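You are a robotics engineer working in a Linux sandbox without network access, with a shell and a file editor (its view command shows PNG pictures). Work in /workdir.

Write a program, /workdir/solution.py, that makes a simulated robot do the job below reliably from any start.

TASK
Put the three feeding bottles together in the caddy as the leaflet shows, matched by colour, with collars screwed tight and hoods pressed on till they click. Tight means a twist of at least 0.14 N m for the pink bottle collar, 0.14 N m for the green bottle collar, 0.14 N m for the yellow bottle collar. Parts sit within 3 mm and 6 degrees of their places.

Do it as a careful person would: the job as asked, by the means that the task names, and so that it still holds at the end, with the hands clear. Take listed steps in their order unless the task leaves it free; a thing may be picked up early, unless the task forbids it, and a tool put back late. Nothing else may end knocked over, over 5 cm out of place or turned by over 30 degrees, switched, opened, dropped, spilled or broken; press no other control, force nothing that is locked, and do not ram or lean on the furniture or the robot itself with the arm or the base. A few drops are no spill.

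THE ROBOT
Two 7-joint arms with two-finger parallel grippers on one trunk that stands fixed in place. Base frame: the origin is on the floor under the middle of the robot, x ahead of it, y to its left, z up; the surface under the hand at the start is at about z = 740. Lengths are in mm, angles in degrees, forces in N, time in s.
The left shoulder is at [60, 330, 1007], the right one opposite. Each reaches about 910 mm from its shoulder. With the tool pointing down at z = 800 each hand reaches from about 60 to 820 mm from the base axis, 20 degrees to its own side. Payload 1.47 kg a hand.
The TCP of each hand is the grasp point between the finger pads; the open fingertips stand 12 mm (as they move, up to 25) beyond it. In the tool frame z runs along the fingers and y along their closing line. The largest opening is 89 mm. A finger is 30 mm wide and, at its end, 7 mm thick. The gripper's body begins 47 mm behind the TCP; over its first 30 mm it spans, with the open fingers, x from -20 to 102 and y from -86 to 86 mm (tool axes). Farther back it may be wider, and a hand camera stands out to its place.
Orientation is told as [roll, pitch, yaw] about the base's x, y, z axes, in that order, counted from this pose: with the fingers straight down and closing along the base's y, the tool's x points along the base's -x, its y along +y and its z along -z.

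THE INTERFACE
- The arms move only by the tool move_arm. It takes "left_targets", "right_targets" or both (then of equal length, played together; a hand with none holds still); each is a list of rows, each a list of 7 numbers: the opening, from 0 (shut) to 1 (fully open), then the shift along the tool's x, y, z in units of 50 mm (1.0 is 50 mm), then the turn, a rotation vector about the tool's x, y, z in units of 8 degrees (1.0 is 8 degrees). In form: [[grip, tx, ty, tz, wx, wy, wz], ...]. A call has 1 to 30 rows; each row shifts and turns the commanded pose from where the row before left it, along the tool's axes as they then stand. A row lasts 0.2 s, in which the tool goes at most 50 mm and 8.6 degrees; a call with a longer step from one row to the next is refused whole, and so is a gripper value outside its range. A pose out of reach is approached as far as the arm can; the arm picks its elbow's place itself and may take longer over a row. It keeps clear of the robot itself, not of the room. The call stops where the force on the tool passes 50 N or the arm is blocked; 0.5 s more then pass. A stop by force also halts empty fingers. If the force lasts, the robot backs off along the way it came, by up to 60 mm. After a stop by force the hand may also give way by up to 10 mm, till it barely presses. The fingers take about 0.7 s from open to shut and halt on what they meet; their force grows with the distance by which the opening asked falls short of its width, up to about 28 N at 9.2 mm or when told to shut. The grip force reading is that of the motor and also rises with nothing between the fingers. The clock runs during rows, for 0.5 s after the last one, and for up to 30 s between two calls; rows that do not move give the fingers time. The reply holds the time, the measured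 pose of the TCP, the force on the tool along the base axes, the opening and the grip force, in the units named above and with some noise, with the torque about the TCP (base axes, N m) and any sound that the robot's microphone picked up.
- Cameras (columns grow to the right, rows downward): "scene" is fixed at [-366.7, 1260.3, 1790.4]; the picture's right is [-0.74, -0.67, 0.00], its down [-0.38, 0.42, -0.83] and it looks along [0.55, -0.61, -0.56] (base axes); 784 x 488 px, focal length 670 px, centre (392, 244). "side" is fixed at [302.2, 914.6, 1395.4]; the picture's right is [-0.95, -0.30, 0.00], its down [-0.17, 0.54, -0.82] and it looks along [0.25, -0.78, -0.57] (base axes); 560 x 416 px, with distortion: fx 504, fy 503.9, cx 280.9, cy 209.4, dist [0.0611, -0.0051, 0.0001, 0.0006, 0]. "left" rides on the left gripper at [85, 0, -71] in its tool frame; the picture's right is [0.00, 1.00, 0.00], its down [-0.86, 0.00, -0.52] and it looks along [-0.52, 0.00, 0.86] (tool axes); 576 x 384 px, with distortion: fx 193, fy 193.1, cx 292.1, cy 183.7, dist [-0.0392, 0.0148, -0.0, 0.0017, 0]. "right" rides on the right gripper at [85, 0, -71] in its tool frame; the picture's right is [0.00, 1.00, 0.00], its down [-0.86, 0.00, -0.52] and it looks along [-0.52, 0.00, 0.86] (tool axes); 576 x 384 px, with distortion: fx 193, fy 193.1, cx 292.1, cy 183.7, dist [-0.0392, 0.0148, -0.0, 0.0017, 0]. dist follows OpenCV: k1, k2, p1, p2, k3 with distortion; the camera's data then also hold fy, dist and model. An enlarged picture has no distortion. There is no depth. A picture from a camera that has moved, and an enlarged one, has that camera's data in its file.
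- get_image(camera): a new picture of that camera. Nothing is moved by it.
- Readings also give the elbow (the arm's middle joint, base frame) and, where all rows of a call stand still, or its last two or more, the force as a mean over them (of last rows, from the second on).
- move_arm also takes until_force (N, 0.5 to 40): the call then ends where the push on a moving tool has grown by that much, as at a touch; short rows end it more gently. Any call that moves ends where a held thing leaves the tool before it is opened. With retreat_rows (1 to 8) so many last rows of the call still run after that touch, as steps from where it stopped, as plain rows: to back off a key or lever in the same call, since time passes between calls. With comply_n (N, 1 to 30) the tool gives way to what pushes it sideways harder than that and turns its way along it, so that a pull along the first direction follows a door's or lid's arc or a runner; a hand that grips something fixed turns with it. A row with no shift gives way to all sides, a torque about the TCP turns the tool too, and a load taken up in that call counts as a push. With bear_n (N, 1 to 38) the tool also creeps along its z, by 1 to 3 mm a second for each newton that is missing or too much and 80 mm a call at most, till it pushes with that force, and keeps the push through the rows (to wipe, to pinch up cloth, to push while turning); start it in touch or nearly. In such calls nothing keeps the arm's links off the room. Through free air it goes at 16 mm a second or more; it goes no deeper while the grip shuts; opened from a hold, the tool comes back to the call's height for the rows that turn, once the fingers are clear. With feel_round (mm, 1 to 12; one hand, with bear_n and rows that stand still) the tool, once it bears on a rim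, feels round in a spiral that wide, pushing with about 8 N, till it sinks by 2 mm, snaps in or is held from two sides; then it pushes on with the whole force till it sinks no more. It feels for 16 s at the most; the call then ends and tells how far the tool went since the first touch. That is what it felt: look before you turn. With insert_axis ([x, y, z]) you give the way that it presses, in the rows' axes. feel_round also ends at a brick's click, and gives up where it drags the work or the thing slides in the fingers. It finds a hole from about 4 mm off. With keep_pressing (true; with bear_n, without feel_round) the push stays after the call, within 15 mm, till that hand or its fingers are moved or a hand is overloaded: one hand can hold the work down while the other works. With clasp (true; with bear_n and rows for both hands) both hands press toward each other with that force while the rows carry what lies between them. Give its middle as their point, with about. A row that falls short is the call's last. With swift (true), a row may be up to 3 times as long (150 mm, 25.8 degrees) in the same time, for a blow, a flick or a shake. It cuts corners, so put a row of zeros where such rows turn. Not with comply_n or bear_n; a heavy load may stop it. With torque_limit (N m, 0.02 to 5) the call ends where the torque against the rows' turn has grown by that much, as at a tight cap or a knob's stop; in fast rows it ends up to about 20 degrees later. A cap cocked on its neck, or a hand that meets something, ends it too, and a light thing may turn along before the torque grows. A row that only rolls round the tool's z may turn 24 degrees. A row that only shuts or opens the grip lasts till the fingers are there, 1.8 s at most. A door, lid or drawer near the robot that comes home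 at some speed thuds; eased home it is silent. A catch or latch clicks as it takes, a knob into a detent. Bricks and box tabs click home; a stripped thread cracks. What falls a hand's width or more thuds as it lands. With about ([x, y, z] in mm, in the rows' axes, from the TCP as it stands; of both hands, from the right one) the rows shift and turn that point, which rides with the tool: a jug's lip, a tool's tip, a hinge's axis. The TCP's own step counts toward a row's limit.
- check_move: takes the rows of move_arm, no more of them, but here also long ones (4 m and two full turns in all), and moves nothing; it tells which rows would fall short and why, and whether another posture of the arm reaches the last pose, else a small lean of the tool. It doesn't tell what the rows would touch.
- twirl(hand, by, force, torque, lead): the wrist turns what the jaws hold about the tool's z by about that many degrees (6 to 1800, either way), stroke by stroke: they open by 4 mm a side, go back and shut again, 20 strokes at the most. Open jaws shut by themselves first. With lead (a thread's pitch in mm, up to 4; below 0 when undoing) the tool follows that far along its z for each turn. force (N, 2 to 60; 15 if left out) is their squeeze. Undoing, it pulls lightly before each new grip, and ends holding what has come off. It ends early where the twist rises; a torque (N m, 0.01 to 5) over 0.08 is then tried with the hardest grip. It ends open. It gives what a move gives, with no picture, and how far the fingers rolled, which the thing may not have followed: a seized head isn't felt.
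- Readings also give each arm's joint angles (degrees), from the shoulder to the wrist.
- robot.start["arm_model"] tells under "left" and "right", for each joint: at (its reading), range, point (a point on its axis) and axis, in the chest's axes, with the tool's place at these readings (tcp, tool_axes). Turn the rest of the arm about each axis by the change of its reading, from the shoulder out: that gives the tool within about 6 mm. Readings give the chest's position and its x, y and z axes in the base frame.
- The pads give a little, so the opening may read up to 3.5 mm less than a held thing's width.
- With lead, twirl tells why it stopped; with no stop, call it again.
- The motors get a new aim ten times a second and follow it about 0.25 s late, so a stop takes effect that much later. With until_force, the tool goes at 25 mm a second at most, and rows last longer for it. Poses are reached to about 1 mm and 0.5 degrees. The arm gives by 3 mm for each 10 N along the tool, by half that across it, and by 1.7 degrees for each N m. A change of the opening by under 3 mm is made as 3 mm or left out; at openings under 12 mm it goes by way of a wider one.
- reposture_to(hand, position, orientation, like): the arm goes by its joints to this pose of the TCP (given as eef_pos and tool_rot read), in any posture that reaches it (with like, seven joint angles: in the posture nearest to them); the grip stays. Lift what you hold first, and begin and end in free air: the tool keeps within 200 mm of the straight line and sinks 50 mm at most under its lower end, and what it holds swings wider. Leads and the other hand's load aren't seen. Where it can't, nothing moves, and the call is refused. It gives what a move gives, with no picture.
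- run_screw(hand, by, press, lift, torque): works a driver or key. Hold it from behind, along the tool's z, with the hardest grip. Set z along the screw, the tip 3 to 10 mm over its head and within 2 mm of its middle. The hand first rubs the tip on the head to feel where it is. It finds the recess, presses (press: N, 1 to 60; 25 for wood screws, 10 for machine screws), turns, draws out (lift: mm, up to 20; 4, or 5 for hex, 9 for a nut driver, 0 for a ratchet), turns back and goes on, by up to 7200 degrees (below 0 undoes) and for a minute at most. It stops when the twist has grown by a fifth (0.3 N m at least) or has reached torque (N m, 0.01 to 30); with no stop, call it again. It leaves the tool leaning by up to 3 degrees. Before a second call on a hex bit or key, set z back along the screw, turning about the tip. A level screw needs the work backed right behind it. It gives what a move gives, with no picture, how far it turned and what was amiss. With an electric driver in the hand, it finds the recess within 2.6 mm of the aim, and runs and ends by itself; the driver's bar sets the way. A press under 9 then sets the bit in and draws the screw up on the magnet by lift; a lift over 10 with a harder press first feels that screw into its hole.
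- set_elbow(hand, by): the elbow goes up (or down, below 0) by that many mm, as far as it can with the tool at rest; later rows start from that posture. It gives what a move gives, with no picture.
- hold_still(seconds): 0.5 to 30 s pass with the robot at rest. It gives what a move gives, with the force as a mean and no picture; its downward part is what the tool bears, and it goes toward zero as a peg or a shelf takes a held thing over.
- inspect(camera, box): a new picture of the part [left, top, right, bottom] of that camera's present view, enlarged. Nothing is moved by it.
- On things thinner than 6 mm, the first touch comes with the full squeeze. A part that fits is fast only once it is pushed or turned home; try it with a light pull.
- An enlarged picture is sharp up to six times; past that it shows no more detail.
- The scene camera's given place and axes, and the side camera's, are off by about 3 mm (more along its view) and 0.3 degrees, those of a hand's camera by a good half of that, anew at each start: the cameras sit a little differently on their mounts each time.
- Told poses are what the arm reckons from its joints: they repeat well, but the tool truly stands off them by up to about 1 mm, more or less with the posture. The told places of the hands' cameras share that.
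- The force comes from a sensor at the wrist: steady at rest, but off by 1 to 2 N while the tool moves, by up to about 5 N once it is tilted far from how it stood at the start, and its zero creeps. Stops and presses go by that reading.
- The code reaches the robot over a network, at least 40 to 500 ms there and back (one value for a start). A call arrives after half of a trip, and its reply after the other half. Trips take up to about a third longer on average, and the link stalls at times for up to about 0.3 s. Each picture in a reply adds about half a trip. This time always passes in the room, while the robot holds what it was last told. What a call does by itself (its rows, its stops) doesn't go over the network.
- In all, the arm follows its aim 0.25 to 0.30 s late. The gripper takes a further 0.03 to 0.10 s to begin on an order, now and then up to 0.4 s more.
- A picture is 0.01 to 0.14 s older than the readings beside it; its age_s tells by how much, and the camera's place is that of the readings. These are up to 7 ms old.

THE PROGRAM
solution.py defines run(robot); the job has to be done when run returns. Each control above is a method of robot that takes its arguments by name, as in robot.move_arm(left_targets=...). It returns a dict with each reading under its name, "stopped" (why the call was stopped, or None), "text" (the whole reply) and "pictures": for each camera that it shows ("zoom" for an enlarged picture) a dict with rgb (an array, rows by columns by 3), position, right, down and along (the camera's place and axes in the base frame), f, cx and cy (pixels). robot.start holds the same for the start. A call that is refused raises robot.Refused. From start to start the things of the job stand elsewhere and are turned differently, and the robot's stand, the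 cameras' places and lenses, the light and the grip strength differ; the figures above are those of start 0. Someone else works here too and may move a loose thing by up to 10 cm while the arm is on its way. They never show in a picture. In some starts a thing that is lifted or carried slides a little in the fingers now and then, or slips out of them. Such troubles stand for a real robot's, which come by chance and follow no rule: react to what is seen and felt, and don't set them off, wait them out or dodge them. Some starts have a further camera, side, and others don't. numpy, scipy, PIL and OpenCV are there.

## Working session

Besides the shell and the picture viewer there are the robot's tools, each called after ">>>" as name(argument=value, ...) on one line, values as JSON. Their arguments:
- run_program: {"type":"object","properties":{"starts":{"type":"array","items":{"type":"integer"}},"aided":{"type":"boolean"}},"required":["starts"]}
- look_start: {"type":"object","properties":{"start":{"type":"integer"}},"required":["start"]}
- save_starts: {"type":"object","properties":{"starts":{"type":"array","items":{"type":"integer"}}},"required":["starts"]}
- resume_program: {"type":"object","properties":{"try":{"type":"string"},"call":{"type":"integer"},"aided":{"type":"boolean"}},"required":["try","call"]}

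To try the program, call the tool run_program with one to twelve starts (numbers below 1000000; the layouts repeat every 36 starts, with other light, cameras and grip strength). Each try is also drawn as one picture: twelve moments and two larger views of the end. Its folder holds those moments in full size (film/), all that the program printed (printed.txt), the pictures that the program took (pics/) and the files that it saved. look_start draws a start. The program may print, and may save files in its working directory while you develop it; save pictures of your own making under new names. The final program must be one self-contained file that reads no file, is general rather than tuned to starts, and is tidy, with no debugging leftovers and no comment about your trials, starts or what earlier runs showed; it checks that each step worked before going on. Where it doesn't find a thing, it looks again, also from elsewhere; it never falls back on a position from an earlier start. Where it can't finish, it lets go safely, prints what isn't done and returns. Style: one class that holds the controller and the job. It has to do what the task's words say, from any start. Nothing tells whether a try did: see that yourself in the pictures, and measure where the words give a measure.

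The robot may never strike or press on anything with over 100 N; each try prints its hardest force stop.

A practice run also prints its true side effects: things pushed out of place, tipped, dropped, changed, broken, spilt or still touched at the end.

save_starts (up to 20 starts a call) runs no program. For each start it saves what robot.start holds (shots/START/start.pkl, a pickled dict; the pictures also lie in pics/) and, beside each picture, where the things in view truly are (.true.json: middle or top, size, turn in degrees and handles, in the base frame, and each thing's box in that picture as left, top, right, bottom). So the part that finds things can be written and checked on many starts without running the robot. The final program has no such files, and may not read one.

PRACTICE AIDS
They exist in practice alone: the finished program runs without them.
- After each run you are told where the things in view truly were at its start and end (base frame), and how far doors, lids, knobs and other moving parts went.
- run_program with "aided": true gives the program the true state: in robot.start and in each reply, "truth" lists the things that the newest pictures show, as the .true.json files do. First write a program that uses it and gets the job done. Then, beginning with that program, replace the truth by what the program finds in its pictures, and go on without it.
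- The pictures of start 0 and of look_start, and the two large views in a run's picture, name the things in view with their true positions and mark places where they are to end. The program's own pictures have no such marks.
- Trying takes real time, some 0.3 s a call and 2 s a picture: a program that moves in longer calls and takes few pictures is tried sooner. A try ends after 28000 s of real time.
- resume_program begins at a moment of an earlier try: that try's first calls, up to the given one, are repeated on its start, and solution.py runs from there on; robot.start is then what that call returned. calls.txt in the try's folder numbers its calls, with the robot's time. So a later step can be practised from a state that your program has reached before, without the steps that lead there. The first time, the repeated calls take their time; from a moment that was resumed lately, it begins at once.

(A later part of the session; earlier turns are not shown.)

```bash
cd /workdir && cat dev/debug.py dev/build.py dev/lg.py dev/looks.py dev/sv.py dev/v.py dev/plans.py dev/exp.py; ls runs
```

```text
# ======== development logging
import pickle, time, traceback
np.set_printoptions(suppress=True, precision=2)
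LOG = Record(truth=[], calls=0, job=None, lines=[], pics=[], last=None, moves=[], rests=[], surveys=[], recent=[], seen=[], stale=True)


def note(*a):
    def f(x):
        if isinstance(x, np.ndarray): return str(np.round(x, 1).tolist())
        return f"{x:.2f}" if isinstance(x, (float, np.floating)) else str(x)
    LOG.lines.append(f"#{LOG.calls} " + " ".join(f(x) for x in a))


def true_of(t):
    H = {"bottle": 121, "tube": 66.5, "teat": 42, "collar": 20, "hood": 50}
    if t.kind == "ring":
        c = [np.array(u["centre"]) + (COLOURS.index(t.colour) - 1) * 95 * direction(90, u["yaw"]) + UP * 15 for u in LOG.truth if "caddy" in u["name"]]
        return (t.foot - c[0], 0) if c else (None, None)
    name = {"tube": "vent tube", "teat": "teat", "bottle": t.colour + " feeding bottle"}.get(t.kind, f"{t.colour} bottle {t.kind}")
    mid = t.foot + t.turn[:, 2] * H[t.kind] / 2
    c = [(mid - u["centre"], u["tilt"]) for u in LOG.truth if u["name"] == name]
    return min(c, key=lambda e: np.linalg.norm(e[0])) if c else (None, None)


def note_fit(t, score, shown, old):
    import sys
    f = sys._getframe(2)
    tag = (f.f_back if f.f_code.co_name == "confirm" else f).f_code.co_name
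    e, tilt = true_of(t)
    note(" ", tag, t.kind, t.colour, t.foot, "d", apart(t, old), score, int(shown), *(("ERR", e, tilt) if e is not None else ()))
    if tag != "survey": snapshot(tag, t)


def note_check(plan, verdict):
    if "fall short" in verdict: note("check", plan.hand, plan.tilt, plan.cost, verdict[:160])


def note_plan(j, plan):
    note("PLAN", plan.part.kind, plan.part.colour, "->", plan.slot or (np.round(plan.goal.foot).tolist(), int(tilt_of(plan.goal.turn[:, 2]))), plan.hand, plan.tilt, plan.cost, plan.part.foot, int(tilt_of(plan.part.turn[:, 2])), j.pick_pose(plan)[3:], j.put_pose(plan)[3:], "t", j.reply["time"])


def note_pictures(hand, pictures):
    LOG.recent = (LOG.recent if hand == "right" else []) + [dict({k: v for k, v in p.items() if k != "rgb"}, hand=hand, png=cv2.imencode(".png", p["rgb"])[1]) for p in pictures]


def snapshot(tag, t):
    j = LOG.job
    LOG.pics.append(dict(tag=tag, call=LOG.calls, pic=LOG.last, thing=altered(t), things=[altered(u) for u in j.showing()], blocks=j.blocks(),
                         white=dict(j.white), mount=dict(j.mount), truth=LOG.truth, pose={h: j.measured(h) for h in SIDES}))


def note_held(j, seen, before, score, shown):
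    part = j.held.part
    e, tilt = true_of(part)
    note("  held", part.kind, "d", middle(seen) - middle(part), "tilt", tilt_of(seen.turn[:, 2]), before, score, int(shown), "o", j.reply[j.held.hand + "_opening"], *(("ERR", e, tilt) if e is not None else ()))
    snapshot("held", part)


def note_rest(results, free_score, free):
    t = results[0][1]
    LOG.rests.append((t.kind, t.colour, [(round(float(a), 2), int(tilt_of(b.turn[:, 2]))) for a, b in results], round(float(free_score), 2), int(tilt_of(free.turn[:, 2])), np.round(middle(free) - middle(t)).tolist()))


def note_lost(j):
    if j.held:
        now = j.measured(j.held.hand)
        note("LOST", j.held.part.kind, "foot", now[:3] + axes_of(now) @ j.held.foot, "from", j.held.origin[:3], "t", j.reply["time"])


def note_survey(j, wanted):
    loose = [t for t in j.things if not t.slot]
    LOG.truth = LOG.seen
    note("SURVEY", "t", j.reply["time"], len(loose), "of", len(wanted))
    for t, r in zip(loose, LOG.rests[-len(loose):]):
        e, tilt = true_of(t)
        if not upright(t) or t.foot[2] > 741 or r[2][0][0] < 0.65 or (e is not None and (np.linalg.norm(e) > 4 or tilt > 3)):
            note("     ", t.kind, t.colour, np.round(t.foot), "tilt", int(tilt_of(t.turn[:, 2])), "to", int(bearing(t.turn[:, 2])), r[2:5], *(("ERR", e, tilt) if e is not None else ()))
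    LOG.surveys.append(dict(call=LOG.calls, pics=LOG.recent, white=dict(j.white), mount=dict(j.mount), things=[altered(t) for t in j.things], blocks=j.blocks(), wanted=wanted, truth=LOG.seen))
    LOG.seen = []


class Spy:
    def __init__(s, r): s.r = r; s.Refused = r.Refused; s.start = r.start
    def __getattr__(s, n):
        def f(**k):
            LOG.calls += 1
            if n == "inspect" and "overview" in [f.name for f in traceback.extract_stack(limit=4)] and LOG.stale: LOG.seen, LOG.stale = [], False
            if n == "move_arm" and "until_force" in k: LOG.stale = True
            r = getattr(s.r, n)(**k)
            if n == "inspect":
                LOG.truth = r.get("truth") or []
                if k["box"] == [0, 0, 576, 384]:
                    LOG.seen = [u for u in LOG.seen if not any(u["name"] == w["name"] and np.linalg.norm(np.subtract(u["centre"], w["centre"])) < 5 for w in LOG.truth)] + LOG.truth
                p = r["pictures"]["zoom"]
                LOG.last = dict({k: v for k, v in p.items() if k != "rgb"}, hand=k["camera"], png=cv2.imencode(".png", p["rgb"])[1])
            extra = [l for l in r["text"].split("\n") if not l.startswith(("time", "left_", "right_", "chest", "left joints allow", "right joints allow")) and l.strip()] if n == "move_arm" else []
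            if extra and not (len(extra) == 1 and "asked" in extra[0]): note("   >>", str(extra)[:160])
            if n == "move_arm": LOG.moves.append((LOG.calls, k, {a: b for a, b in r.items() if a not in ("pictures", "text", "truth")}))
            return r
        return f


def run(robot):
    global print
    real = print
    print = lambda *a: (note("PRINT", *a), real(*a))
    t0 = time.process_time()
    try:
        LOG.job = BottleJob(Spy(robot))
        LOG.job.run()
    except Exception:
        note(traceback.format_exc()); real(traceback.format_exc()[-600:])
    note("cpu", time.process_time() - t0)
    open("log.txt", "w").write("\n".join(LOG.lines) + "\n")
    pickle.dump(LOG.pics, open("looks.pkl", "wb"))
    pickle.dump(LOG.surveys, open("surveys.pkl", "wb"))
    pickle.dump(LOG.moves, open("moves.pkl", "wb"))
import sys,re
s=''.join(open(f'/workdir/dev/{p}.py').read() for p in ('p1_model','p2_vision','p3_job'))
if 'final' in sys.argv:
    s=''.join(l for l in s.splitlines(True) if not re.match(r'\s*note(_\w+)?\(',l))
else: s+=open('/workdir/dev/debug.py').read()
open('/workdir/solution.py','w').write(s); compile(s,'solution.py','exec'); print(len(s.splitlines()),'lines')
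# lg.py RUN [from [to]] : compact log
import sys,re
L=open(f'/workdir/runs/{sys.argv[1]}/log.txt').read().splitlines()
a=int(sys.argv[2]) if len(sys.argv)>2 else 0; b=int(sys.argv[3]) if len(sys.argv)>3 else 10**9
for l in L:
    m=re.match(r'#(\d+)',l)
    if not m or a<=int(m[1])<=b: print(re.sub(r', ',',',l)[:480])
# looks.py RUN call... : montage of looks with the modelled outline
import sys,pickle,numpy as np,cv2
sys.path.insert(0,'/workdir'); sys.path.insert(0,'/workdir/dev')
import solution as S
from common import *
def load_looks(run): return pickle.load(open(f'/workdir/runs/{run}/looks.pkl','rb'))
def view_of(L):
    p=dict(L['pic']); p['rgb']=cv2.imdecode(p['png'],1); h=p['hand']
    return p['rgb'],S.new_view(p,L['white'][h],L['mount'][h])
def outline(im,v,t,col=(255,255,255)):
    m=S.paint(np.zeros(im.shape[:2],np.uint8),v,t,0)
    c,_=cv2.findContours(m,cv2.RETR_LIST,cv2.CHAIN_APPROX_NONE); o=im.copy(); cv2.drawContours(o,c,-1,col,1)
    return cv2.addWeighted(im,.4,o,.6,0)
if __name__=='__main__':
    ims=[];run=None
    for a in sys.argv[1:]:
        if not a.isdigit(): run=a; LL=load_looks(a); continue
        Ls=[l for l in LL if l['call']==int(a)]
        im,v=view_of(Ls[0])
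        for L in Ls: im=outline(im,v,L['thing'])
        cv2.putText(im,f"{run} #{a} {Ls[0]['tag']}",(3,14),0,.45,(255,255,0)); ims.append(im)
    n=2 if len(ims)<=4 else 3
    M=vcat([hcat(ims[k:k+n]) for k in range(0,len(ims),n)])
    if n==3: M=cv2.resize(M,None,fx=.75,fy=.75,interpolation=cv2.INTER_AREA)
    save('/workdir/tmp/m.png',M)
# sv.py RUN call kind colour : survey views round a thing
import sys,pickle; sys.path.insert(0,'/workdir'); sys.path.insert(0,'/workdir/dev')
from common import *
import solution as S; from solution import *
def survey_of(run,call):
    s=min(pickle.load(open(f'/workdir/runs/{run}/surveys.pkl','rb')),key=lambda s:abs(s['call']-call)); V=[]
    for p in s['pics']:
        p=dict(p,rgb=cv2.imdecode(p['png'],1)); v=new_view(p,s['white'][p['hand']],s['mount'][p['hand']]); v.rgb=p['rgb']; V.append(v)
    return s,V
def show(V,things,c,half=55,N=170):
    ims=[]
    for v in V:
        p=project(v,np.array(c,float)); sc=(np.array(c)-v.position)@v.axes[2]/v.f; h=half/sc
        if not(0<p[0]<v.rgb.shape[1] and 0<p[1]<v.rgb.shape[0]): continue
        Z=N/(2*h); M=np.array([[Z,0,-(p[0]-h)*Z],[0,Z,-(p[1]-h)*Z]])
        im=cv2.warpAffine(v.rgb,M,(N,N),flags=cv2.INTER_CUBIC); o=im.copy()
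        z=Record(**{**vars(v),'f':v.f*Z,'centre':(v.centre-(p-h))*Z})
        for t in things:
            m=paint(np.zeros((N,N),np.uint8),z,t,0); cs,_=cv2.findContours(m,cv2.RETR_LIST,cv2.CHAIN_APPROX_NONE); cv2.drawContours(o,cs,-1,(255,255,255),1)
        ims.append(cv2.addWeighted(im,.6,o,.4,0))
    return hcat(ims)
if __name__=='__main__':
    rows=[]; a=sys.argv[1:]
    for run,call,kind,col in zip(a[::4],a[1::4],a[2::4],a[3::4]):
        s,V=survey_of(run,int(call)); t=[t for t in s['things'] if t.kind==kind and t.colour==col and not t.slot][0]
        rows.append(show(V,[t],middle(t)))
    save('/workdir/tmp/m.png',vcat(rows))
import sys,time; sys.path.insert(0,'/workdir/dev')
from common import *
exec(open('/workdir/dev/p1_model.py').read()+open('/workdir/dev/p2_vision.py').read())
np.set_printoptions(suppress=True,precision=1)
WANT=[(k,c) for k in ('bottle','collar','hood') for c in COLOURS]+[('tube','blue'),('teat','yellow')]*3
def note(*a): pass
RESTLOG=[]
def note_rest(results, free_score, free):
    t = results[0][1]
    RESTLOG.append((t.kind, t.colour, [(round(float(a), 2), int(tilt_of(b.turn[:, 2]))) for a, b in results], round(float(free_score), 2), int(tilt_of(free.turn[:, 2])), np.round(middle(free) - middle(t)).tolist()))
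def tkey(t):
    n=t['name']
    return ('tube','blue') if 'tube' in n else ('teat','yellow') if n=='teat' else (n.split()[-1],n.split()[0])
def trues(s):
    out=[]
    for t in truth(s%36):
        if 'caddy' in t['name']:
            for i,c in enumerate(COLOURS): out.append((('ring',c),np.array(t['centre'])+(i-1)*95*direction(90,t['yaw']),0))
        elif 'leaf' not in t['name']: out.append((tkey(t),np.array(t['centre']),t['tilt']))
    return out
def centre(t): return t.foot+t.turn[:,2]*PROFILES[t.kind][-1 if t.kind!='collar' else 1][2]/2
def getviews(s,tag='wide',mount=None):
    S,T=pickle.load(open(f'/workdir/runs/014_start{s}/survey.pkl','rb'))
    white={h:table_colour([c for hh,tg,c,*_ in S if hh==h and tg=='wide']) for h in ('left','right')}
    V=[]
    for h,tg,c,p,r,j in S:
        if tg==tag:
            v=new_view(c,white[h],np.zeros(3) if mount is None else mount[h]); v.hand=h; v.rgb=c['rgb']; v.tcp=p; v.rot=r; V.append(v)
    return V,white
from base import rot
def mounts(s): return {v.hand:mount_offset(v,np.array(v.tcp),rot(*v.rot)) for v in getviews(s,'finger')[0]}
STARTS=[39,58,31,41,70,47,27,55,35,18]
if __name__=='__main__':
  for s in map(int,sys.argv[1:]):
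    V,white=getviews(s,mount=mounts(s)); t0=time.time(); RESTLOG.clear()
    B=find_fixtures(V); RG=find_rings(V); t1=time.time()
    B2=B+[block(np.mean([r.foot for r in RG],0),bearing(RG[2].foot-RG[0].foot),box_corners(272,82,CADDY_TOP))]
    F=search(V,WANT,[],RG,B2); print(s,len(F),'time',round(t1-t0,1),round(time.time()-t1,1))
    TT=trues(s); K={}
    for t in F+RG:
        e,tl=min((((centre(t)-p)[:2],tl) for k,p,tl in TT if k==(t.kind,t.colour)),key=lambda a:np.linalg.norm(a[0]))
        sc=likeness(windows(V,t,8,F+RG,B2),t)[0]
        K.setdefault(t.kind,[]).append((sc,np.linalg.norm(e)))
        if abs(tl-tilt_of(t.turn[:,2]))>5 or tl>3 or (t.kind!="ring" and t.foot[2]!=740): print('      tilt',t.kind,t.colour,tl,round(tilt_of(t.turn[:,2])),e,t.foot)
    print('   ',*[f'{k} {min(a for a,b in v):.2f} {max(b for a,b in v):.1f} |' for k,v in sorted(K.items())])
    for r in RESTLOG:
        if r[3]>max(a for a,b in r[2])+0.02 or max(a for a,b in r[2][1:])>r[2][0][0]-0.05: print('     ',r)
# offline planner check on true layouts
import sys,time; sys.path.insert(0,'/workdir/dev'); sys.path.insert(0,'/workdir')
from common import *
import solution as S; from solution import *
LY={3:180,22:180,31:-90}
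class R:
    Refused=KeyError
    def __init__(s,st): s.start=st
    def check_move(s,**k): return {'text':'ok'}
def world(s):
    st=load(s); j=BottleJob(R(st)); LOG.job=j
    white={h:table_colour([st['pictures'][h]]) for h in SIDES}
    for t in truth(s):
        n=t['name']
        if 'caddy' in n: j.things+=[altered(new_thing('ring',c,np.array(t['centre'])+(i-1)*95*direction(90,t['yaw'])),slot=c) for i,c in enumerate(COLOURS)]
        elif 'leaf' not in n:
            k,c=('tube','blue') if 'tube' in n else ('teat','yellow') if n=='teat' else (n.split()[-1],n.split()[0])
            th=new_thing(k,c,t['centre'],*((73,LY[s]) if t['tilt']>45 else (0,0)))
            th.foot[:2]-=th.turn[:2,2]*33; j.things.append(th)
    return j
if __name__=='__main__':
  for s in map(int,sys.argv[1:]):
    j=world(s); t0=time.time(); line=f'{s}: '
    for kind in STEPS:
        slots=list(COLOURS); line+=kind[:3]+' '
        while slots:
            try: p=j.choose(kind,slots)
            except RuntimeError as e: line+='FAIL '; break
            if not p.slot: line+='TABLE '; break
            line+=f'{p.hand[0]}{p.tilt}/{p.cost:.0f} '
            p.part.foot=j.seated(kind,p.slot).foot; p.part.turn=np.eye(3); p.part.slot=p.slot; slots.remove(p.slot); j.pose[p.hand]=j.put_pose(p)
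            if kind=='collar':
                h,t,a,b=j.work_pose(p.part,SCREW_GRIP,120); line+=f'({h[0]}{t},{a-b:.0f}) '; p.part.foot[2]-=6
    print(line,round(time.time()-t0))
import sys
s=''.join(open(f'/workdir/dev/{p}.py').read() for p in ('p1_model','p2_vision','p3_job','debug'))
s=s.replace("LOG.job.run()","experiment(LOG.job)")+'''

def from_truth(j, truth):
    """things from the truth"""
    H = {"bottle": 121, "tube": 66.5, "teat": 42, "collar": 20, "hood": 50}
    c = [u for u in truth if "caddy" in u["name"]][0]
    j.things = [altered(new_thing("ring", k, np.array(c["centre"]) + (i - 1) * 95 * direction(90, c["yaw"])), slot=k) for i, k in enumerate(COLOURS)]
    for u in truth:
        kind = next((k for k in ("tube", "teat", "collar", "hood") if k in u["name"]), "bottle" if "feeding" in u["name"] else None)
        if not kind: continue
        t = new_thing(kind, PART_COLOURS.get(kind, u["name"].split()[0]), u["centre"]); t.score = 1
        t.foot[2] = u["centre"][2] - H[kind] / 2
        for r in j.things[:3]:
            if np.linalg.norm((r.foot - t.foot)[:2]) < 6 and t.foot[2] > 743: t.slot = r.slot
        if t.slot and kind == "tube": t.points, t.coloured = t.points[2:], t.coloured[2:]
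        j.things.append(t)


def tell(j, *names, cam="scene"):
    r = j.robot.inspect(camera=cam, box=[0, 0, 500, 380])
    for u in r["truth"]:
        if any(n in u["name"] for n in names): note("     TRUE", u["name"], u["centre"], u["yaw"], u["tilt"])
    return r["truth"]

'''+open(f'/workdir/dev/{sys.argv[1]}.py').read()
open('/workdir/solution.py','w').write(s); compile(s,'solution.py','exec')
003_start0
004_start0
005_start21
006_start21
007_start21
008_start21
009_start21
010_start21
011_start21
012_start21
013_start0
013_start11
013_start22
013_start3
014_start18
014_start27
014_start31
014_start35
014_start39
014_start41
014_start47
014_start55
014_start58
014_start70
015_start1
015_start21
016_start1
016_start21
016_start4
017_start1
018_start1
019_start1
020_start2
020_start21
020_start22
020_start27
020_start3
020_start31
```

```bash
cd /workdir && python dev/lg.py 020_start3 | cut -c1-260 | head -120
```

```text
#2 reposture right [-24.0,-43.9,-10.2,146.2,11.5,52.1,-38.3]
#3    now [4.3,-51.8,-31.1,146.0,-16.2,53.1,-15.9] [380.3,-499.6,1069.8,30.0,0.1,0.2]
#12 mount left [0.6,-2.2,-0.9]
#13 reposture left [-50.8,-43.5,9.9,144.9,31.5,58.6,-54.2]
#14    now [4.4,-51.9,-31.3,146.1,-16.4,53.2,-15.8] [379.8,500.0,1068.7,29.9,-0.1,-0.0]
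#23 mount right [-0.4,1.6,-2.3]
#24 rack 0.67 [700.0,-222.0,0.0] 0
#24 leaf 0.54 [868.0,-74.0,0.0] 0
#24 rings 0.51 [602.0,8.0,0.0] 265.50
#24 SURVEY t 38.60 15 of 15
#24       tube blue [726.0,-178.0,744.0] tilt 73 to -4 ([(0.02,0),(0.82,73)],0.83,72) ERR [0.3,-0.1,0.5] 73
#25 PLAN bottle pink -> pink left 0 3.61 [720.1,370.2,740.0] 0 [0.0,0.0,3.5] [0.0,-0.0,-22.5] t 38.60
#27   review bottle pink [721.3,368.8,740.0] d 1.79 0.71 413 ERR [0.3,-1.2,0.5] 0
#31   pick bottle pink [722.0,368.8,740.0] d 0.70 0.75 644 ERR [1.0,-1.2,0.5] 0
#32 width 53.70 27.60 [0.9,0.3,0.3]
#35   held bottle d [0.0,0.0,-0.6] tilt 0.45 0.70 0.73 640 o 53.70 ERR [1.1,-1.2,0.2] 0
#35   place ring pink [609.0,102.9,770.0] d 0.49 0.85 809 ERR [-0.3,-1.8,0.0] 0
#40   held bottle d [0.0,0.0,-0.6] tilt 0.45 0.66 0.71 635 o 53.70 ERR [0.6,-0.5,0.6] 0
#41 touch True [0.3,-0.4,0.3] [-0.2,0.0,0.6]
#44   place bottle pink [609.1,101.6,746.0] d 1.26 0.74 408 ERR [1.1,-1.4,0.5] 0
#45 PLAN bottle yellow -> yellow left 8 5.18 [702.7,218.2,740.0] 0 [7.9,-1.4,-9.9] [6.3,-4.9,-37.9] t 86.50
#47   review bottle yellow [703.8,216.2,740.0] d 2.29 0.76 556 ERR [0.8,-0.8,0.5] 0
#51   pick bottle yellow [703.7,216.3,740.0] d 0.15 0.75 490 ERR [0.7,-0.7,0.5] 0
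#53 width 51.90 27.80 [-1.2,0.3,-0.6]
#56   held bottle d [0.0,0.0,-0.5] tilt 0.10 0.69 0.70 483 o 51.90 ERR [0.5,-0.5,0.3] 0
#56   place ring yellow [592.8,-86.2,770.0] d 1.83 0.86 710 ERR [0.1,-1.6,0.0] 0
#61   held bottle d [0.0,0.0,-0.5] tilt 0.10 0.65 0.72 467 o 51.90 ERR [0.1,-1.2,0.3] 0
#62 touch True [0.4,-0.3,-0.1] [-0.2,-0.4,0.6]
#65   place bottle yellow [592.6,-87.4,746.0] d 1.13 0.73 309 ERR [0.6,-1.4,0.5] 0
#66 PLAN bottle green -> green left 22 18.00 [794.8,124.4,740.0] 0 [21.2,-5.9,-15.6] [10.8,-19.2,-60.7] t 113.00
#68   review bottle green [795.0,122.4,740.0] d 1.92 0.73 503 ERR [0.0,-0.6,0.5] 0
#72   pick bottle green [795.2,122.4,740.0] d 0.21 0.65 206 ERR [0.2,-0.6,0.5] 0
#73 width 54.00 27.60 [-0.6,0.6,0.3]
#76   held bottle d [0.0,0.0,-1.9] tilt 0.10 0.56 0.63 208 o 54.00 ERR [0.3,-0.9,0.0] 1
#76   place ring green [600.2,8.4,770.0] d 1.85 0.88 1065 ERR [-0.8,-1.6,0.0] 0
#81   held bottle d [0.0,0.0,-1.5] tilt 0.10 0.44 0.60 192 o 54.00 ERR [-0.3,-0.9,0.8] 1
#82 touch True [0.2,-0.2,0.4] [-0.6,-0.1,0.9]
#85   place bottle green [600.1,7.6,746.0] d 0.72 0.59 143 ERR [-0.9,-1.4,0.5] 0
#86 PLAN tube blue -> pink left 0 0.00 [456.1,18.1,740.0] 0 [0.0,-0.0,-38.2] [0.0,-0.0,-22.5] t 138.60
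#88   review tube blue [456.9,17.5,740.0] d 0.94 0.95 1142 ERR [-0.1,-1.5,0.2] 0
#92   pick tube blue [456.7,17.6,740.0] d 0.21 0.88 1142 ERR [-0.3,-1.4,0.2] 0
#93 width 17.70 28.40 [-0.7,0.3,-0.6]
#96   held tube d [0.0,0.0,0.1] tilt 0.30 0.68 0.68 819 o 17.70 ERR [1.3,-0.8,-0.1] 1
#96   place bottle pink [608.8,101.5,746.0] d 1.33 0.69 553 ERR [0.8,-1.5,0.5] 0
#101   held tube d [0.0,0.0,-0.2] tilt 0.32 0.70 0.70 804 o 17.70 ERR [0.5,-1.3,0.1] 1
#102 touch True [0.7,-0.2,0.0] [-0.1,-0.4,0.1]
#105   place tube blue [608.9,101.5,817.0] d 0.05 0.93 963 ERR [-0.1,-0.5,0.2] 0
#106 PLAN tube blue -> green left 15 7.50 [713.0,101.0,740.0] 0 [14.2,-5.0,-19.3] [12.9,-7.7,-30.8] t 162.20
#108   review tube blue [713.9,99.3,740.0] d 1.91 0.95 1163 ERR [-0.1,-1.7,0.2] 0
#112   pick tube blue [713.8,99.5,740.0] d 0.25 0.94 1172 ERR [-0.2,-1.5,0.2] 0
#113 width 17.70 28.30 [-0.2,0.5,-0.4]
#116   held tube d [0.0,0.0,-0.5] tilt 0.30 0.86 0.86 784 o 17.70 ERR [0.3,-1.0,0.7] 1
#116   place bottle green [600.4,7.7,746.0] d 0.66 0.69 364 ERR [-0.6,-1.3,0.5] 0
#121   held tube d [0.0,0.0,-0.8] tilt 0.30 0.84 0.84 798 o 17.70 ERR [-0.2,-1.0,0.2] 1
#122 touch True [0.3,0.5,0.4] [-0.3,-0.7,0.8]
#125   place tube blue [600.4,7.8,817.0] d 0.06 0.94 1033 ERR [-0.6,-1.2,0.2] 0
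#126 PLAN tube blue -> yellow right 82 58.48 [725.6,-177.6,743.8] 73 [9.4,29.1,2.2] [74.6,34.1,24.6] t 185.70
#129   review tube blue [725.8,-176.7,743.8] d 0.38 0.93 1065 ERR [0.5,-0.1,0.5] 73
#133   pick tube blue [725.9,-177.0,743.8] d 0.22 0.86 1175 ERR [0.5,-0.3,0.5] 73
#135 width 17.70 27.90 [-0.8,-1.2,0.4]
#138   held tube d [3.7,1.7,-5.6] tilt 2.69 0.83 0.86 862 o 17.70 ERR [0.5,-0.3,0.5] 1
#138   place bottle yellow [592.7,-85.6,746.0] d 0.68 0.67 626 ERR [0.7,0.4,0.5] 0
#140    >> ['right hand out of reach,approached as far as the arm can: row 2 (row 2: joint 5 at its end (1 is at the shoulder); short by 17.0 mm and 0.0 degrees)']
#141    >> ['right hand out of reach,approached as far as the arm can: row 1 (row 1: joint 5 at its end (1 is at the shoulder); short by 16.0 mm and 1.0 degrees)']
#142    >> ['right hand out of reach,approached as far as the arm can: row 1 (row 1: joint 5 at its end (1 is at the shoulder); short by 36.0 mm and 1.0 degrees)']
#143   held tube d [9.0,4.2,-14.0] tilt 11.56 0.84 0.91 812 o 17.70 ERR [-0.5,-0.5,0.2] 2
#144    >> ['right hand out of reach,approached as far as the arm can: row 1 (row 1: joint 5 at its end (1 is at the shoulder); short by 3.0 mm and 0.0 degrees)']
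#144 touch False [-1.1,-0.1,47.4] [0.1,0.2,-0.1]
#144 PRINT Setback: the tube does not go in
#152 reposture right [-102.8,-62.4,37.4,140.4,62.0,89.6,-78.6]
#153    now [4.3,-51.7,-30.9,145.9,-16.4,53.3,-15.4] [380.1,-500.0,1069.5,29.7,-0.2,-0.2]
#172 reposture right [-20.3,-44.1,-13.4,146.1,8.3,51.7,-36.0]
#173    now [4.6,-51.7,-31.7,145.8,-16.2,53.0,-16.2] [380.7,-502.1,1070.0,30.2,0.4,0.2]
#173 rack 0.66 [700.0,-220.0,0.0] 0
#173 leaf 0.60 [866.0,-70.0,0.0] 0
#173 rings 0.25 [602.0,8.0,0.0] 265.50
#173 SURVEY t 258.40 10 of 10
#173       collar yellow [459.0,-123.0,760.0] tilt 180 to 45 ([(0.77,0),(0.54,89),(0.78,180)],0.79,175) ERR [0.3,-0.3,0.0] 0
#173       tube blue [835.0,-187.0,744.0] tilt 73 to 144 ([(0.42,0),(0.75,73)],0.82,46) ERR [23.5,-18.6,-13.5] 128
#173   survey tube blue [609.1,102.3,817.0] d 0.81 0.85 7690 ERR [0.1,0.3,0.2] 0
#173   survey tube blue [600.8,8.5,817.0] d 0.81 0.85 9469 ERR [-0.2,-0.5,0.2] 0
#173   survey bottle yellow [591.8,-86.9,746.0] d 1.65 0.65 6210 ERR [-0.2,-0.9,0.5] 0
#173 PRINT Setback: no tube is in sight and within reach
#184 reposture left [-46.9,-43.1,7.2,145.2,29.0,57.1,-52.3]
#185    now [4.1,-51.5,-30.8,146.2,-16.2,52.6,-15.8] [381.6,499.6,1068.8,30.0,0.2,-0.0]
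#194 rack 0.67 [700.0,-220.0,0.0] 0
#194 leaf 0.47 [868.0,-70.0,0.0] 0
#194 rings 0.25 [600.0,8.0,0.0] 265.50
#194 SURVEY t 300.90 10 of 10
#194       tube blue [835.0,-188.0,744.0] tilt 73 to 143 ([(0.36,0),(0.71,73)],0.8,43) ERR [23.6,-19.2,-13.5] 128
#194   survey tube blue [609.4,101.4,817.0] d 0.64 0.88 7205 ERR [0.4,-0.6,0.2] 0
#194   survey tube blue [601.5,7.8,817.0] d 1.06 0.85 8383 ERR [0.5,-1.2,0.2] 0
#194   survey bottle yellow [591.8,-87.1,746.0] d 1.86 0.65 6794 ERR [-0.2,-1.1,0.5] 0
#194 PRINT Setback: no tube is in sight and within reach
#214 reposture right [-56.0,-44.3,13.6,144.4,35.0,60.6,-57.0]
#215    now [4.3,-51.9,-30.9,145.9,-16.1,53.3,-15.7] [380.1,-498.7,1070.7,30.0,0.1,0.0]
#215 rack 0.68 [700.0,-222.0,0.0] 0
#215 leaf 0.55 [868.0,-66.0,0.0] 0
#215 rings 0.25 [602.0,8.0,0.0] 265.50
#215 SURVEY t 345.60 10 of 10
#215       tube blue [828.0,-196.0,744.0] tilt 73 to 131 ([(0.42,0),(0.74,73)],0.81,41) ERR [20.8,-21.7,-13.5] 128
#215   survey tube blue [609.2,101.9,817.0] d 0.54 0.86 7654 ERR [0.2,-0.1,0.2] 0
#215   survey tube blue [600.0,8.6,817.0] d 0.92 0.86 8436 ERR [-1.0,-0.4,0.2] 0
#215   survey bottle yellow [591.4,-86.6,746.0] d 1.74 0.66 5923 ERR [-0.6,-0.6,0.5] 0
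#216 PLAN tube blue -> yellow right 73 92.23 [827.7,-195.7,743.8] 73 [11.2,9.0,126.6] [66.3,30.4,24.6] t 345.60
#218   review tube blue [830.5,-191.9,743.8] d 0.99 0.73 1107 ERR [21.5,-20.0,-13.5] 128
#222   pick tube blue [828.9,-190.2,743.8] d 2.37 0.90 1206 ERR [19.8,-18.3,-13.5] 128
#224 width 7.50 28.00 [-2.2,1.7,0.4]
#224 PRINT Setback: the fingers have not got the tube
#237 reposture left [-45.7,-43.1,5.9,145.3,28.2,56.8,-52.0]
#238    now [4.2,-52.2,-31.5,146.3,-16.4,52.8,-16.2] [379.1,501.4,1069.0,30.3,-0.2,-0.1]
#247 rack 0.65 [700.0,-222.0,0.0] 0
#247 leaf 0.61 [866.0,-66.0,0.0] 0
#247 rings 0.26 [602.0,8.0,0.0] 265.50
#247 SURVEY t 409.30 10 of 10
#247       tube blue [832.0,-191.0,744.0] tilt 73 to 144 ([(0.36,0),(0.73,73)],0.81,45) ERR [25.5,-14.8,-13.5] 128
#247   survey tube blue [608.9,101.4,817.0] d 0.11 0.88 7194 ERR [-0.1,-0.6,0.2] 0
#247   survey tube blue [600.4,7.8,817.0] d 0.10 0.85 10058 ERR [-0.6,-1.2,0.2] 0
#247   survey bottle yellow [592.7,-86.7,746.0] d 1.18 0.65 6836 ERR [0.7,-0.7,0.5] 0
#248 PLAN tube blue -> yellow right 73 101.21 [832.2,-191.4,743.8] 73 [8.9,11.3,139.6] [66.3,30.4,24.6] t 409.30
```

```bash
cd /workdir && python dev/lg.py 020_start31 | cut -c1-240 | sed -n 22,120p
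```

```text
#45 PLAN bottle green -> green left 8 6.36 [734.5,204.2,740.0] 0 [7.9,-1.5,-10.6] [7.4,-3.1,-22.8] t 84.30
#47   review bottle green [735.2,203.9,740.0] d 0.78 0.71 538 ERR [-0.8,-1.1,0.5] 0
#51   pick bottle green [735.6,204.1,740.0] d 0.42 0.70 481 ERR [-0.4,-0.9,0.5] 0
#52 width 53.50 28.10 [-0.5,0.8,0.2]
#55   held bottle d [0.0,0.0,-0.1] tilt 0.22 0.67 0.69 475 o 53.10 ERR [-0.5,-0.9,-0.1] 0
#55   place ring green [593.5,106.1,770.0] d 0.50 0.88 760 ERR [-1.5,0.1,0.0] 0
#60   held bottle d [0.0,0.0,-0.5] tilt 0.28 0.61 0.68 460 o 52.80 ERR [-0.3,-0.1,0.5] 0
#61 touch True [0.1,-0.3,0.3] [0.7,0.0,0.6]
#64   place bottle green [593.7,106.1,746.0] d 0.21 0.68 298 ERR [-0.3,0.1,0.5] 0
#65 PLAN bottle pink -> pink left 22 14.99 [812.9,448.4,740.0] 0 [21.7,3.4,8.9] [21.4,-5.2,-13.8] t 108.20
#67   review bottle pink [812.0,447.6,740.0] d 1.17 0.75 506 ERR [-2.0,-1.4,0.5] 0
#71   pick bottle pink [813.8,448.2,740.0] d 1.86 0.62 193 ERR [-0.2,-0.8,0.5] 0
#73 width 53.10 27.60 [1.4,1.8,-0.5]
#76   held bottle d [0.0,0.0,1.0] tilt 0.28 0.60 0.60 188 o 53.10 ERR [0.1,-0.6,0.1] 0
#76   place ring pink [586.1,200.2,770.0] d 0.71 0.85 1058 ERR [-2.3,-0.6,0.0] 0
#81   held bottle d [0.0,0.0,2.0] tilt 0.14 0.42 0.58 178 o 53.10 ERR [0.6,-0.2,-0.0] 0
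#82 touch True [0.5,-0.6,0.3] [0.7,0.6,0.7]
#85   place bottle pink [585.3,200.1,746.0] d 0.76 0.55 119 ERR [-0.7,0.1,0.5] 0
#86 PLAN tube blue -> pink left 8 7.04 [699.1,60.4,740.0] 0 [7.4,-3.1,-22.9] [7.8,-1.9,-13.9] t 133.60
#88   review tube blue [699.5,61.3,740.0] d 0.94 0.95 1151 ERR [-0.5,0.3,0.2] 0
#92   pick tube blue [699.6,60.9,740.0] d 0.39 0.92 1126 ERR [-0.4,-0.1,0.2] 0
#93 width 18.20 28.10 [0.1,0.0,-0.1]
#96   held tube d [0.0,0.0,-2.2] tilt 0.31 0.78 0.82 771 o 18.20 ERR [-1.8,0.4,-0.5] 1
#96   place bottle pink [585.4,200.0,746.0] d 0.66 0.71 458 ERR [-0.6,-0.0,0.5] 0
#100   held tube d [0.0,0.0,-2.0] tilt 0.31 0.75 0.78 786 o 18.20 ERR [-1.2,-0.3,-0.6] 1
#101 touch True [0.5,-0.1,0.3] [0.2,0.6,0.3]
#104   place tube blue [586.3,200.1,817.0] d 0.82 0.94 1005 ERR [-0.7,0.1,0.2] 0
#105 PLAN tube blue -> green right 15 19.66 [722.6,-176.6,745.6] 5 [6.8,6.6,43.0] [11.6,9.5,39.3] t 153.30
#108   review tube blue [723.8,-176.8,745.6] d 1.22 0.96 1173 ERR [-0.8,-1.7,-1.3] 2
#112   pick tube blue [724.0,-176.2,745.6] d 0.67 0.82 1159 ERR [-0.6,-1.1,-1.3] 2
#113 width 18.20 28.20 [0.4,0.9,0.4]
#116   held tube d [0.0,0.0,-0.6] tilt 0.02 0.86 0.86 733 o 17.50 ERR [-0.9,-1.4,-1.7] 6
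#116   place bottle green [594.1,105.8,746.0] d 0.66 0.66 364 ERR [0.1,-0.2,0.5] 0
#120   held tube d [0.0,0.0,-0.1] tilt 0.02 0.86 0.86 723 o 17.50 ERR [-1.1,-1.0,-1.6] 6
#121 touch True [-0.0,0.8,-1.0] [0.1,-0.1,-0.1]
#124   place tube blue [593.6,106.0,817.0] d 0.51 0.94 1039 ERR [0.6,-0.0,0.2] 0
#125 check left 55 28.36 left hand would fall short: row 5,6,7,10,11,12,13 (row 5: the arm would meet the other arm; short by 29.0 mm and 0.0 degrees; another posture of the arm r
#126 check left 46 40.28 left hand would fall short: row 5,6,7,10,11,12,13 (row 5: the arm would meet the other arm; short by 37.0 mm and 0.0 degrees; another posture of the arm r
#127 check left -55 40.38 left hand would fall short: row 5,6,7,9,10,11,12 (row 5: the arm would meet the other arm; short by 21.0 mm and 0.0 degrees; another posture of the arm re
#128 check left 64 48.38 left hand would fall short: row 4,5,6,7,8,9,10,11,12,13 (row 4: the arm would meet the other arm; short by 31.0 mm and 5.0 degrees; another posture of 
#129 check left -46 50.65 left hand would fall short: row 5,6,7,9,10,11,12 (row 5: the arm would meet the other arm; short by 39.0 mm and 0.0 degrees; another posture of the arm re
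#130 check left 38 60.78 left hand would fall short: row 5,6,7,10,11,12,13 (row 5: the arm would meet the other arm; short by 44.0 mm and 0.0 degrees; no clear posture reaches the
#131 check left -64 62.39 left hand would fall short: row 4,5,6,7,8,9,10,11,12 (row 4: the arm would meet the other arm; short by 35.0 mm and 6.0 degrees; another posture of the 
#132 check left -38 69.68 left hand would fall short: row 5,6,7,9,10,11,12 (row 5: the arm would meet the other arm; short by 45.0 mm and 0.0 degrees; no clear posture reaches the 
#133 check left -30 85.07 left hand would fall short: row 10,11,12 (row 10: the arm would meet the other arm; short by 39.0 mm and 28.0 degrees; no clear posture reaches the last pose 
#134 check left -22 93.10 left hand would fall short: row 10,11,12 (row 10: the arm would meet the other arm; short by 29.0 mm and 22.0 degrees; no clear posture reaches the last pose 
#135 check left -15 95.66 left hand would fall short: row 10,11,12 (row 10: the arm would meet the other arm; short by 23.0 mm and 17.0 degrees; no clear posture reaches the last pose 
#136 check left -55 30.44 left hand would fall short: row 5,6,7,9,10,11,12 (row 5: the arm would meet the other arm; short by 21.0 mm and 0.0 degrees; another posture of the arm re
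#137 check left -55 30.44 left hand would fall short: row 5,6,7,9,10,11,12,13,14 (row 5: the arm would meet the other arm; short by 21.0 mm and 0.0 degrees; another posture of th
#138 check left -55 30.46 left hand would fall short: row 5,6,7 (row 5: the arm would meet the other arm; short by 21.0 mm and 0.0 degrees; another posture of the arm reaches the last 
#139 check left -55 30.46 left hand would fall short: row 5,6,7,9,10,11,12,13,14,15 (row 5: the arm would meet the other arm; short by 21.0 mm and 0.0 degrees; another posture o
#140 check left -55 30.48 left hand would fall short: row 5,6,7 (row 5: the arm would meet the other arm; short by 21.0 mm and 0.0 degrees; another posture of the arm reaches the last 
#141 check left -55 30.48 left hand would fall short: row 5,6,7 (row 5: the arm would meet the other arm; short by 21.0 mm and 0.0 degrees; another posture of the arm reaches the last 
#142 check left 55 31.77 left hand would fall short: row 5,6,7,9,10,11,12 (row 5: the arm would meet the other arm; short by 29.0 mm and 0.0 degrees; another posture of the arm re
#143 check left 55 31.77 left hand would fall short: row 5,6,7,10,11,12,13,14,15,16 (row 5: the arm would meet the other arm; short by 29.0 mm and 0.0 degrees; another posture 
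#144 check left 55 31.78 left hand would fall short: row 5,6,7,10,11,12,13,14,15,16 (row 5: the arm would meet the other arm; short by 29.0 mm and 0.0 degrees; another posture 
#145 check left 55 31.78 left hand would fall short: row 5,6,7 (row 5: the arm would meet the other arm; short by 29.0 mm and 0.0 degrees; another posture of the arm reaches the last 
#146 check left -55 33.64 left hand would fall short: row 5,6,7,9,10,11,12 (row 5: the arm would meet the other arm; short by 21.0 mm and 0.0 degrees; another posture of the arm re
#147 check left -55 33.64 left hand would fall short: row 5,6,7,9,10,11,12,13 (row 5: the arm would meet the other arm; short by 21.0 mm and 0.0 degrees; another posture of the ar
#148 check left -55 34.61 left hand would fall short: row 5,6,7 (row 5: the arm would meet the other arm; short by 21.0 mm and 0.0 degrees; another posture of the arm reaches the last 
#149 check left -55 34.61 left hand would fall short: row 5,6,7,9,10,11,12,13 (row 5: the arm would meet the other arm; short by 21.0 mm and 0.0 degrees; another posture of the ar
#150 check left -55 35.01 left hand would fall short: row 5,6,7,9,10,11,12,13 (row 5: the arm would meet the other arm; short by 21.0 mm and 0.0 degrees; another posture of the ar
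#151 check left -55 36.79 left hand would fall short: row 5,6,7 (row 5: the arm would meet the other arm; short by 21.0 mm and 0.0 degrees; another posture of the arm reaches the last 
#152 check left -55 36.79 left hand would fall short: row 5,6,7 (row 5: the arm would meet the other arm; short by 21.0 mm and 0.0 degrees; another posture of the arm reaches the last 
#153 check left 55 37.24 left hand would fall short: row 5,6,7,9,10,11,12,13,14 (row 5: the arm would meet the other arm; short by 29.0 mm and 0.0 degrees; another posture of th
#154 check left 55 37.24 left hand would fall short: row 5,6,7,9,10,11,12,13,14 (row 5: the arm would meet the other arm; short by 29.0 mm and 0.0 degrees; another posture of th
#155 check left 55 37.32 left hand would fall short: row 5,6,7,9,10,11,12,13,14 (row 5: the arm would meet the other arm; short by 29.0 mm and 0.0 degrees; another posture of th
#156 check left 55 37.32 left hand would fall short: row 5,6,7,12,13 (row 5: the arm would meet the other arm; short by 29.0 mm and 0.0 degrees; another posture of the arm reaches t
#157 check left 55 37.32 left hand would fall short: row 5,6,7,9,10,11,12,13,14 (row 5: the arm would meet the other arm; short by 29.0 mm and 0.0 degrees; another posture of th
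#158 check left 55 37.32 left hand would fall short: row 5,6,7,12,13 (row 5: the arm would meet the other arm; short by 29.0 mm and 0.0 degrees; another posture of the arm reaches t
#159 check left -55 37.42 left hand would fall short: row 5,6,7,9,10,11,12,13 (row 5: the arm would meet the other arm; short by 21.0 mm and 0.0 degrees; another posture of the ar
#160 check left 55 38.73 left hand would fall short: row 5,6,7,9,10,11,12,13,14 (row 5: the arm would meet the other arm; short by 29.0 mm and 0.0 degrees; another posture of th
#160 PRINT Setback: no tube is in sight and within reach
#180 rack 0.66 [698.0,-120.0,0.0] 0
#180 leaf 0.49 [864.0,66.0,0.0] -2
#180 rings 0.24 [594.0,106.0,0.0] 274.50
#180 SURVEY t 210.60 10 of 10
#180       tube blue [712.0,-20.0,744.0] tilt 73 to 91 ([(0.3,0),(0.85,73)],0.86,71) ERR [-2.7,-0.9,0.5] 73
#180   survey tube blue [586.3,200.1,817.0] d 0.82 0.91 7256 ERR [-0.7,0.1,0.2] 0
#180   survey tube blue [592.6,105.9,817.0] d 1.51 0.90 7257 ERR [-0.4,-0.1,0.2] 0
#180   survey bottle yellow [600.0,11.4,746.0] d 0.74 0.71 7196 ERR [-1.0,0.4,0.5] 0
#181 PLAN tube blue -> yellow left 55 28.87 [712.4,-19.7,743.8] 73 [0.6,-18.0,92.0] [47.4,-27.9,-30.5] t 210.60
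#183   review tube blue [713.4,-18.7,743.8] d 1.08 0.93 1158 ERR [-2.0,0.0,0.5] 73
#187   pick tube blue [713.8,-15.8,743.8] d 2.98 0.90 1288 ERR [-1.6,3.0,0.5] 73
#189 width 17.50 27.60 [-0.9,2.6,-0.4]
#192   held tube d [0.8,-0.5,-8.3] tilt 5.11 0.82 0.87 863 o 17.20 ERR [-2.1,0.7,7.7] 1
#192   place bottle yellow [599.5,11.5,746.0] d 1.26 0.67 723 ERR [-1.5,0.5,0.5] 0
#197   held tube d [0.4,-0.2,-6.1] tilt 8.77 0.84 0.89 828 o 17.20 ERR [-1.9,-0.2,7.9] 2
#198 touch True [1.4,-0.1,8.2] [2.2,1.0,1.1]
#201 touch True [2.4,-0.8,8.1] [2.1,0.7,1.3]
#204 touch True [1.0,0.9,8.0] [2.4,0.4,0.7]
#207 touch True [-0.3,1.0,8.2] [2.6,0.2,1.0]
#210 touch True [0.0,-0.4,7.8] [2.1,0.8,0.7]
#213 touch True [0.0,-0.7,7.9] [2.2,0.7,1.0]
#216 touch True [1.6,-1.6,8.1] [2.1,0.3,1.1]
#219 touch True [2.9,-0.1,7.9] [2.2,0.6,1.2]
#222 touch True [2.7,1.8,8.2] [2.2,0.0,0.8]
#225 touch True [1.7,2.1,8.2] [2.4,-0.1,1.5]
#228 touch True [-0.5,1.5,8.2] [2.4,0.4,1.3]
```

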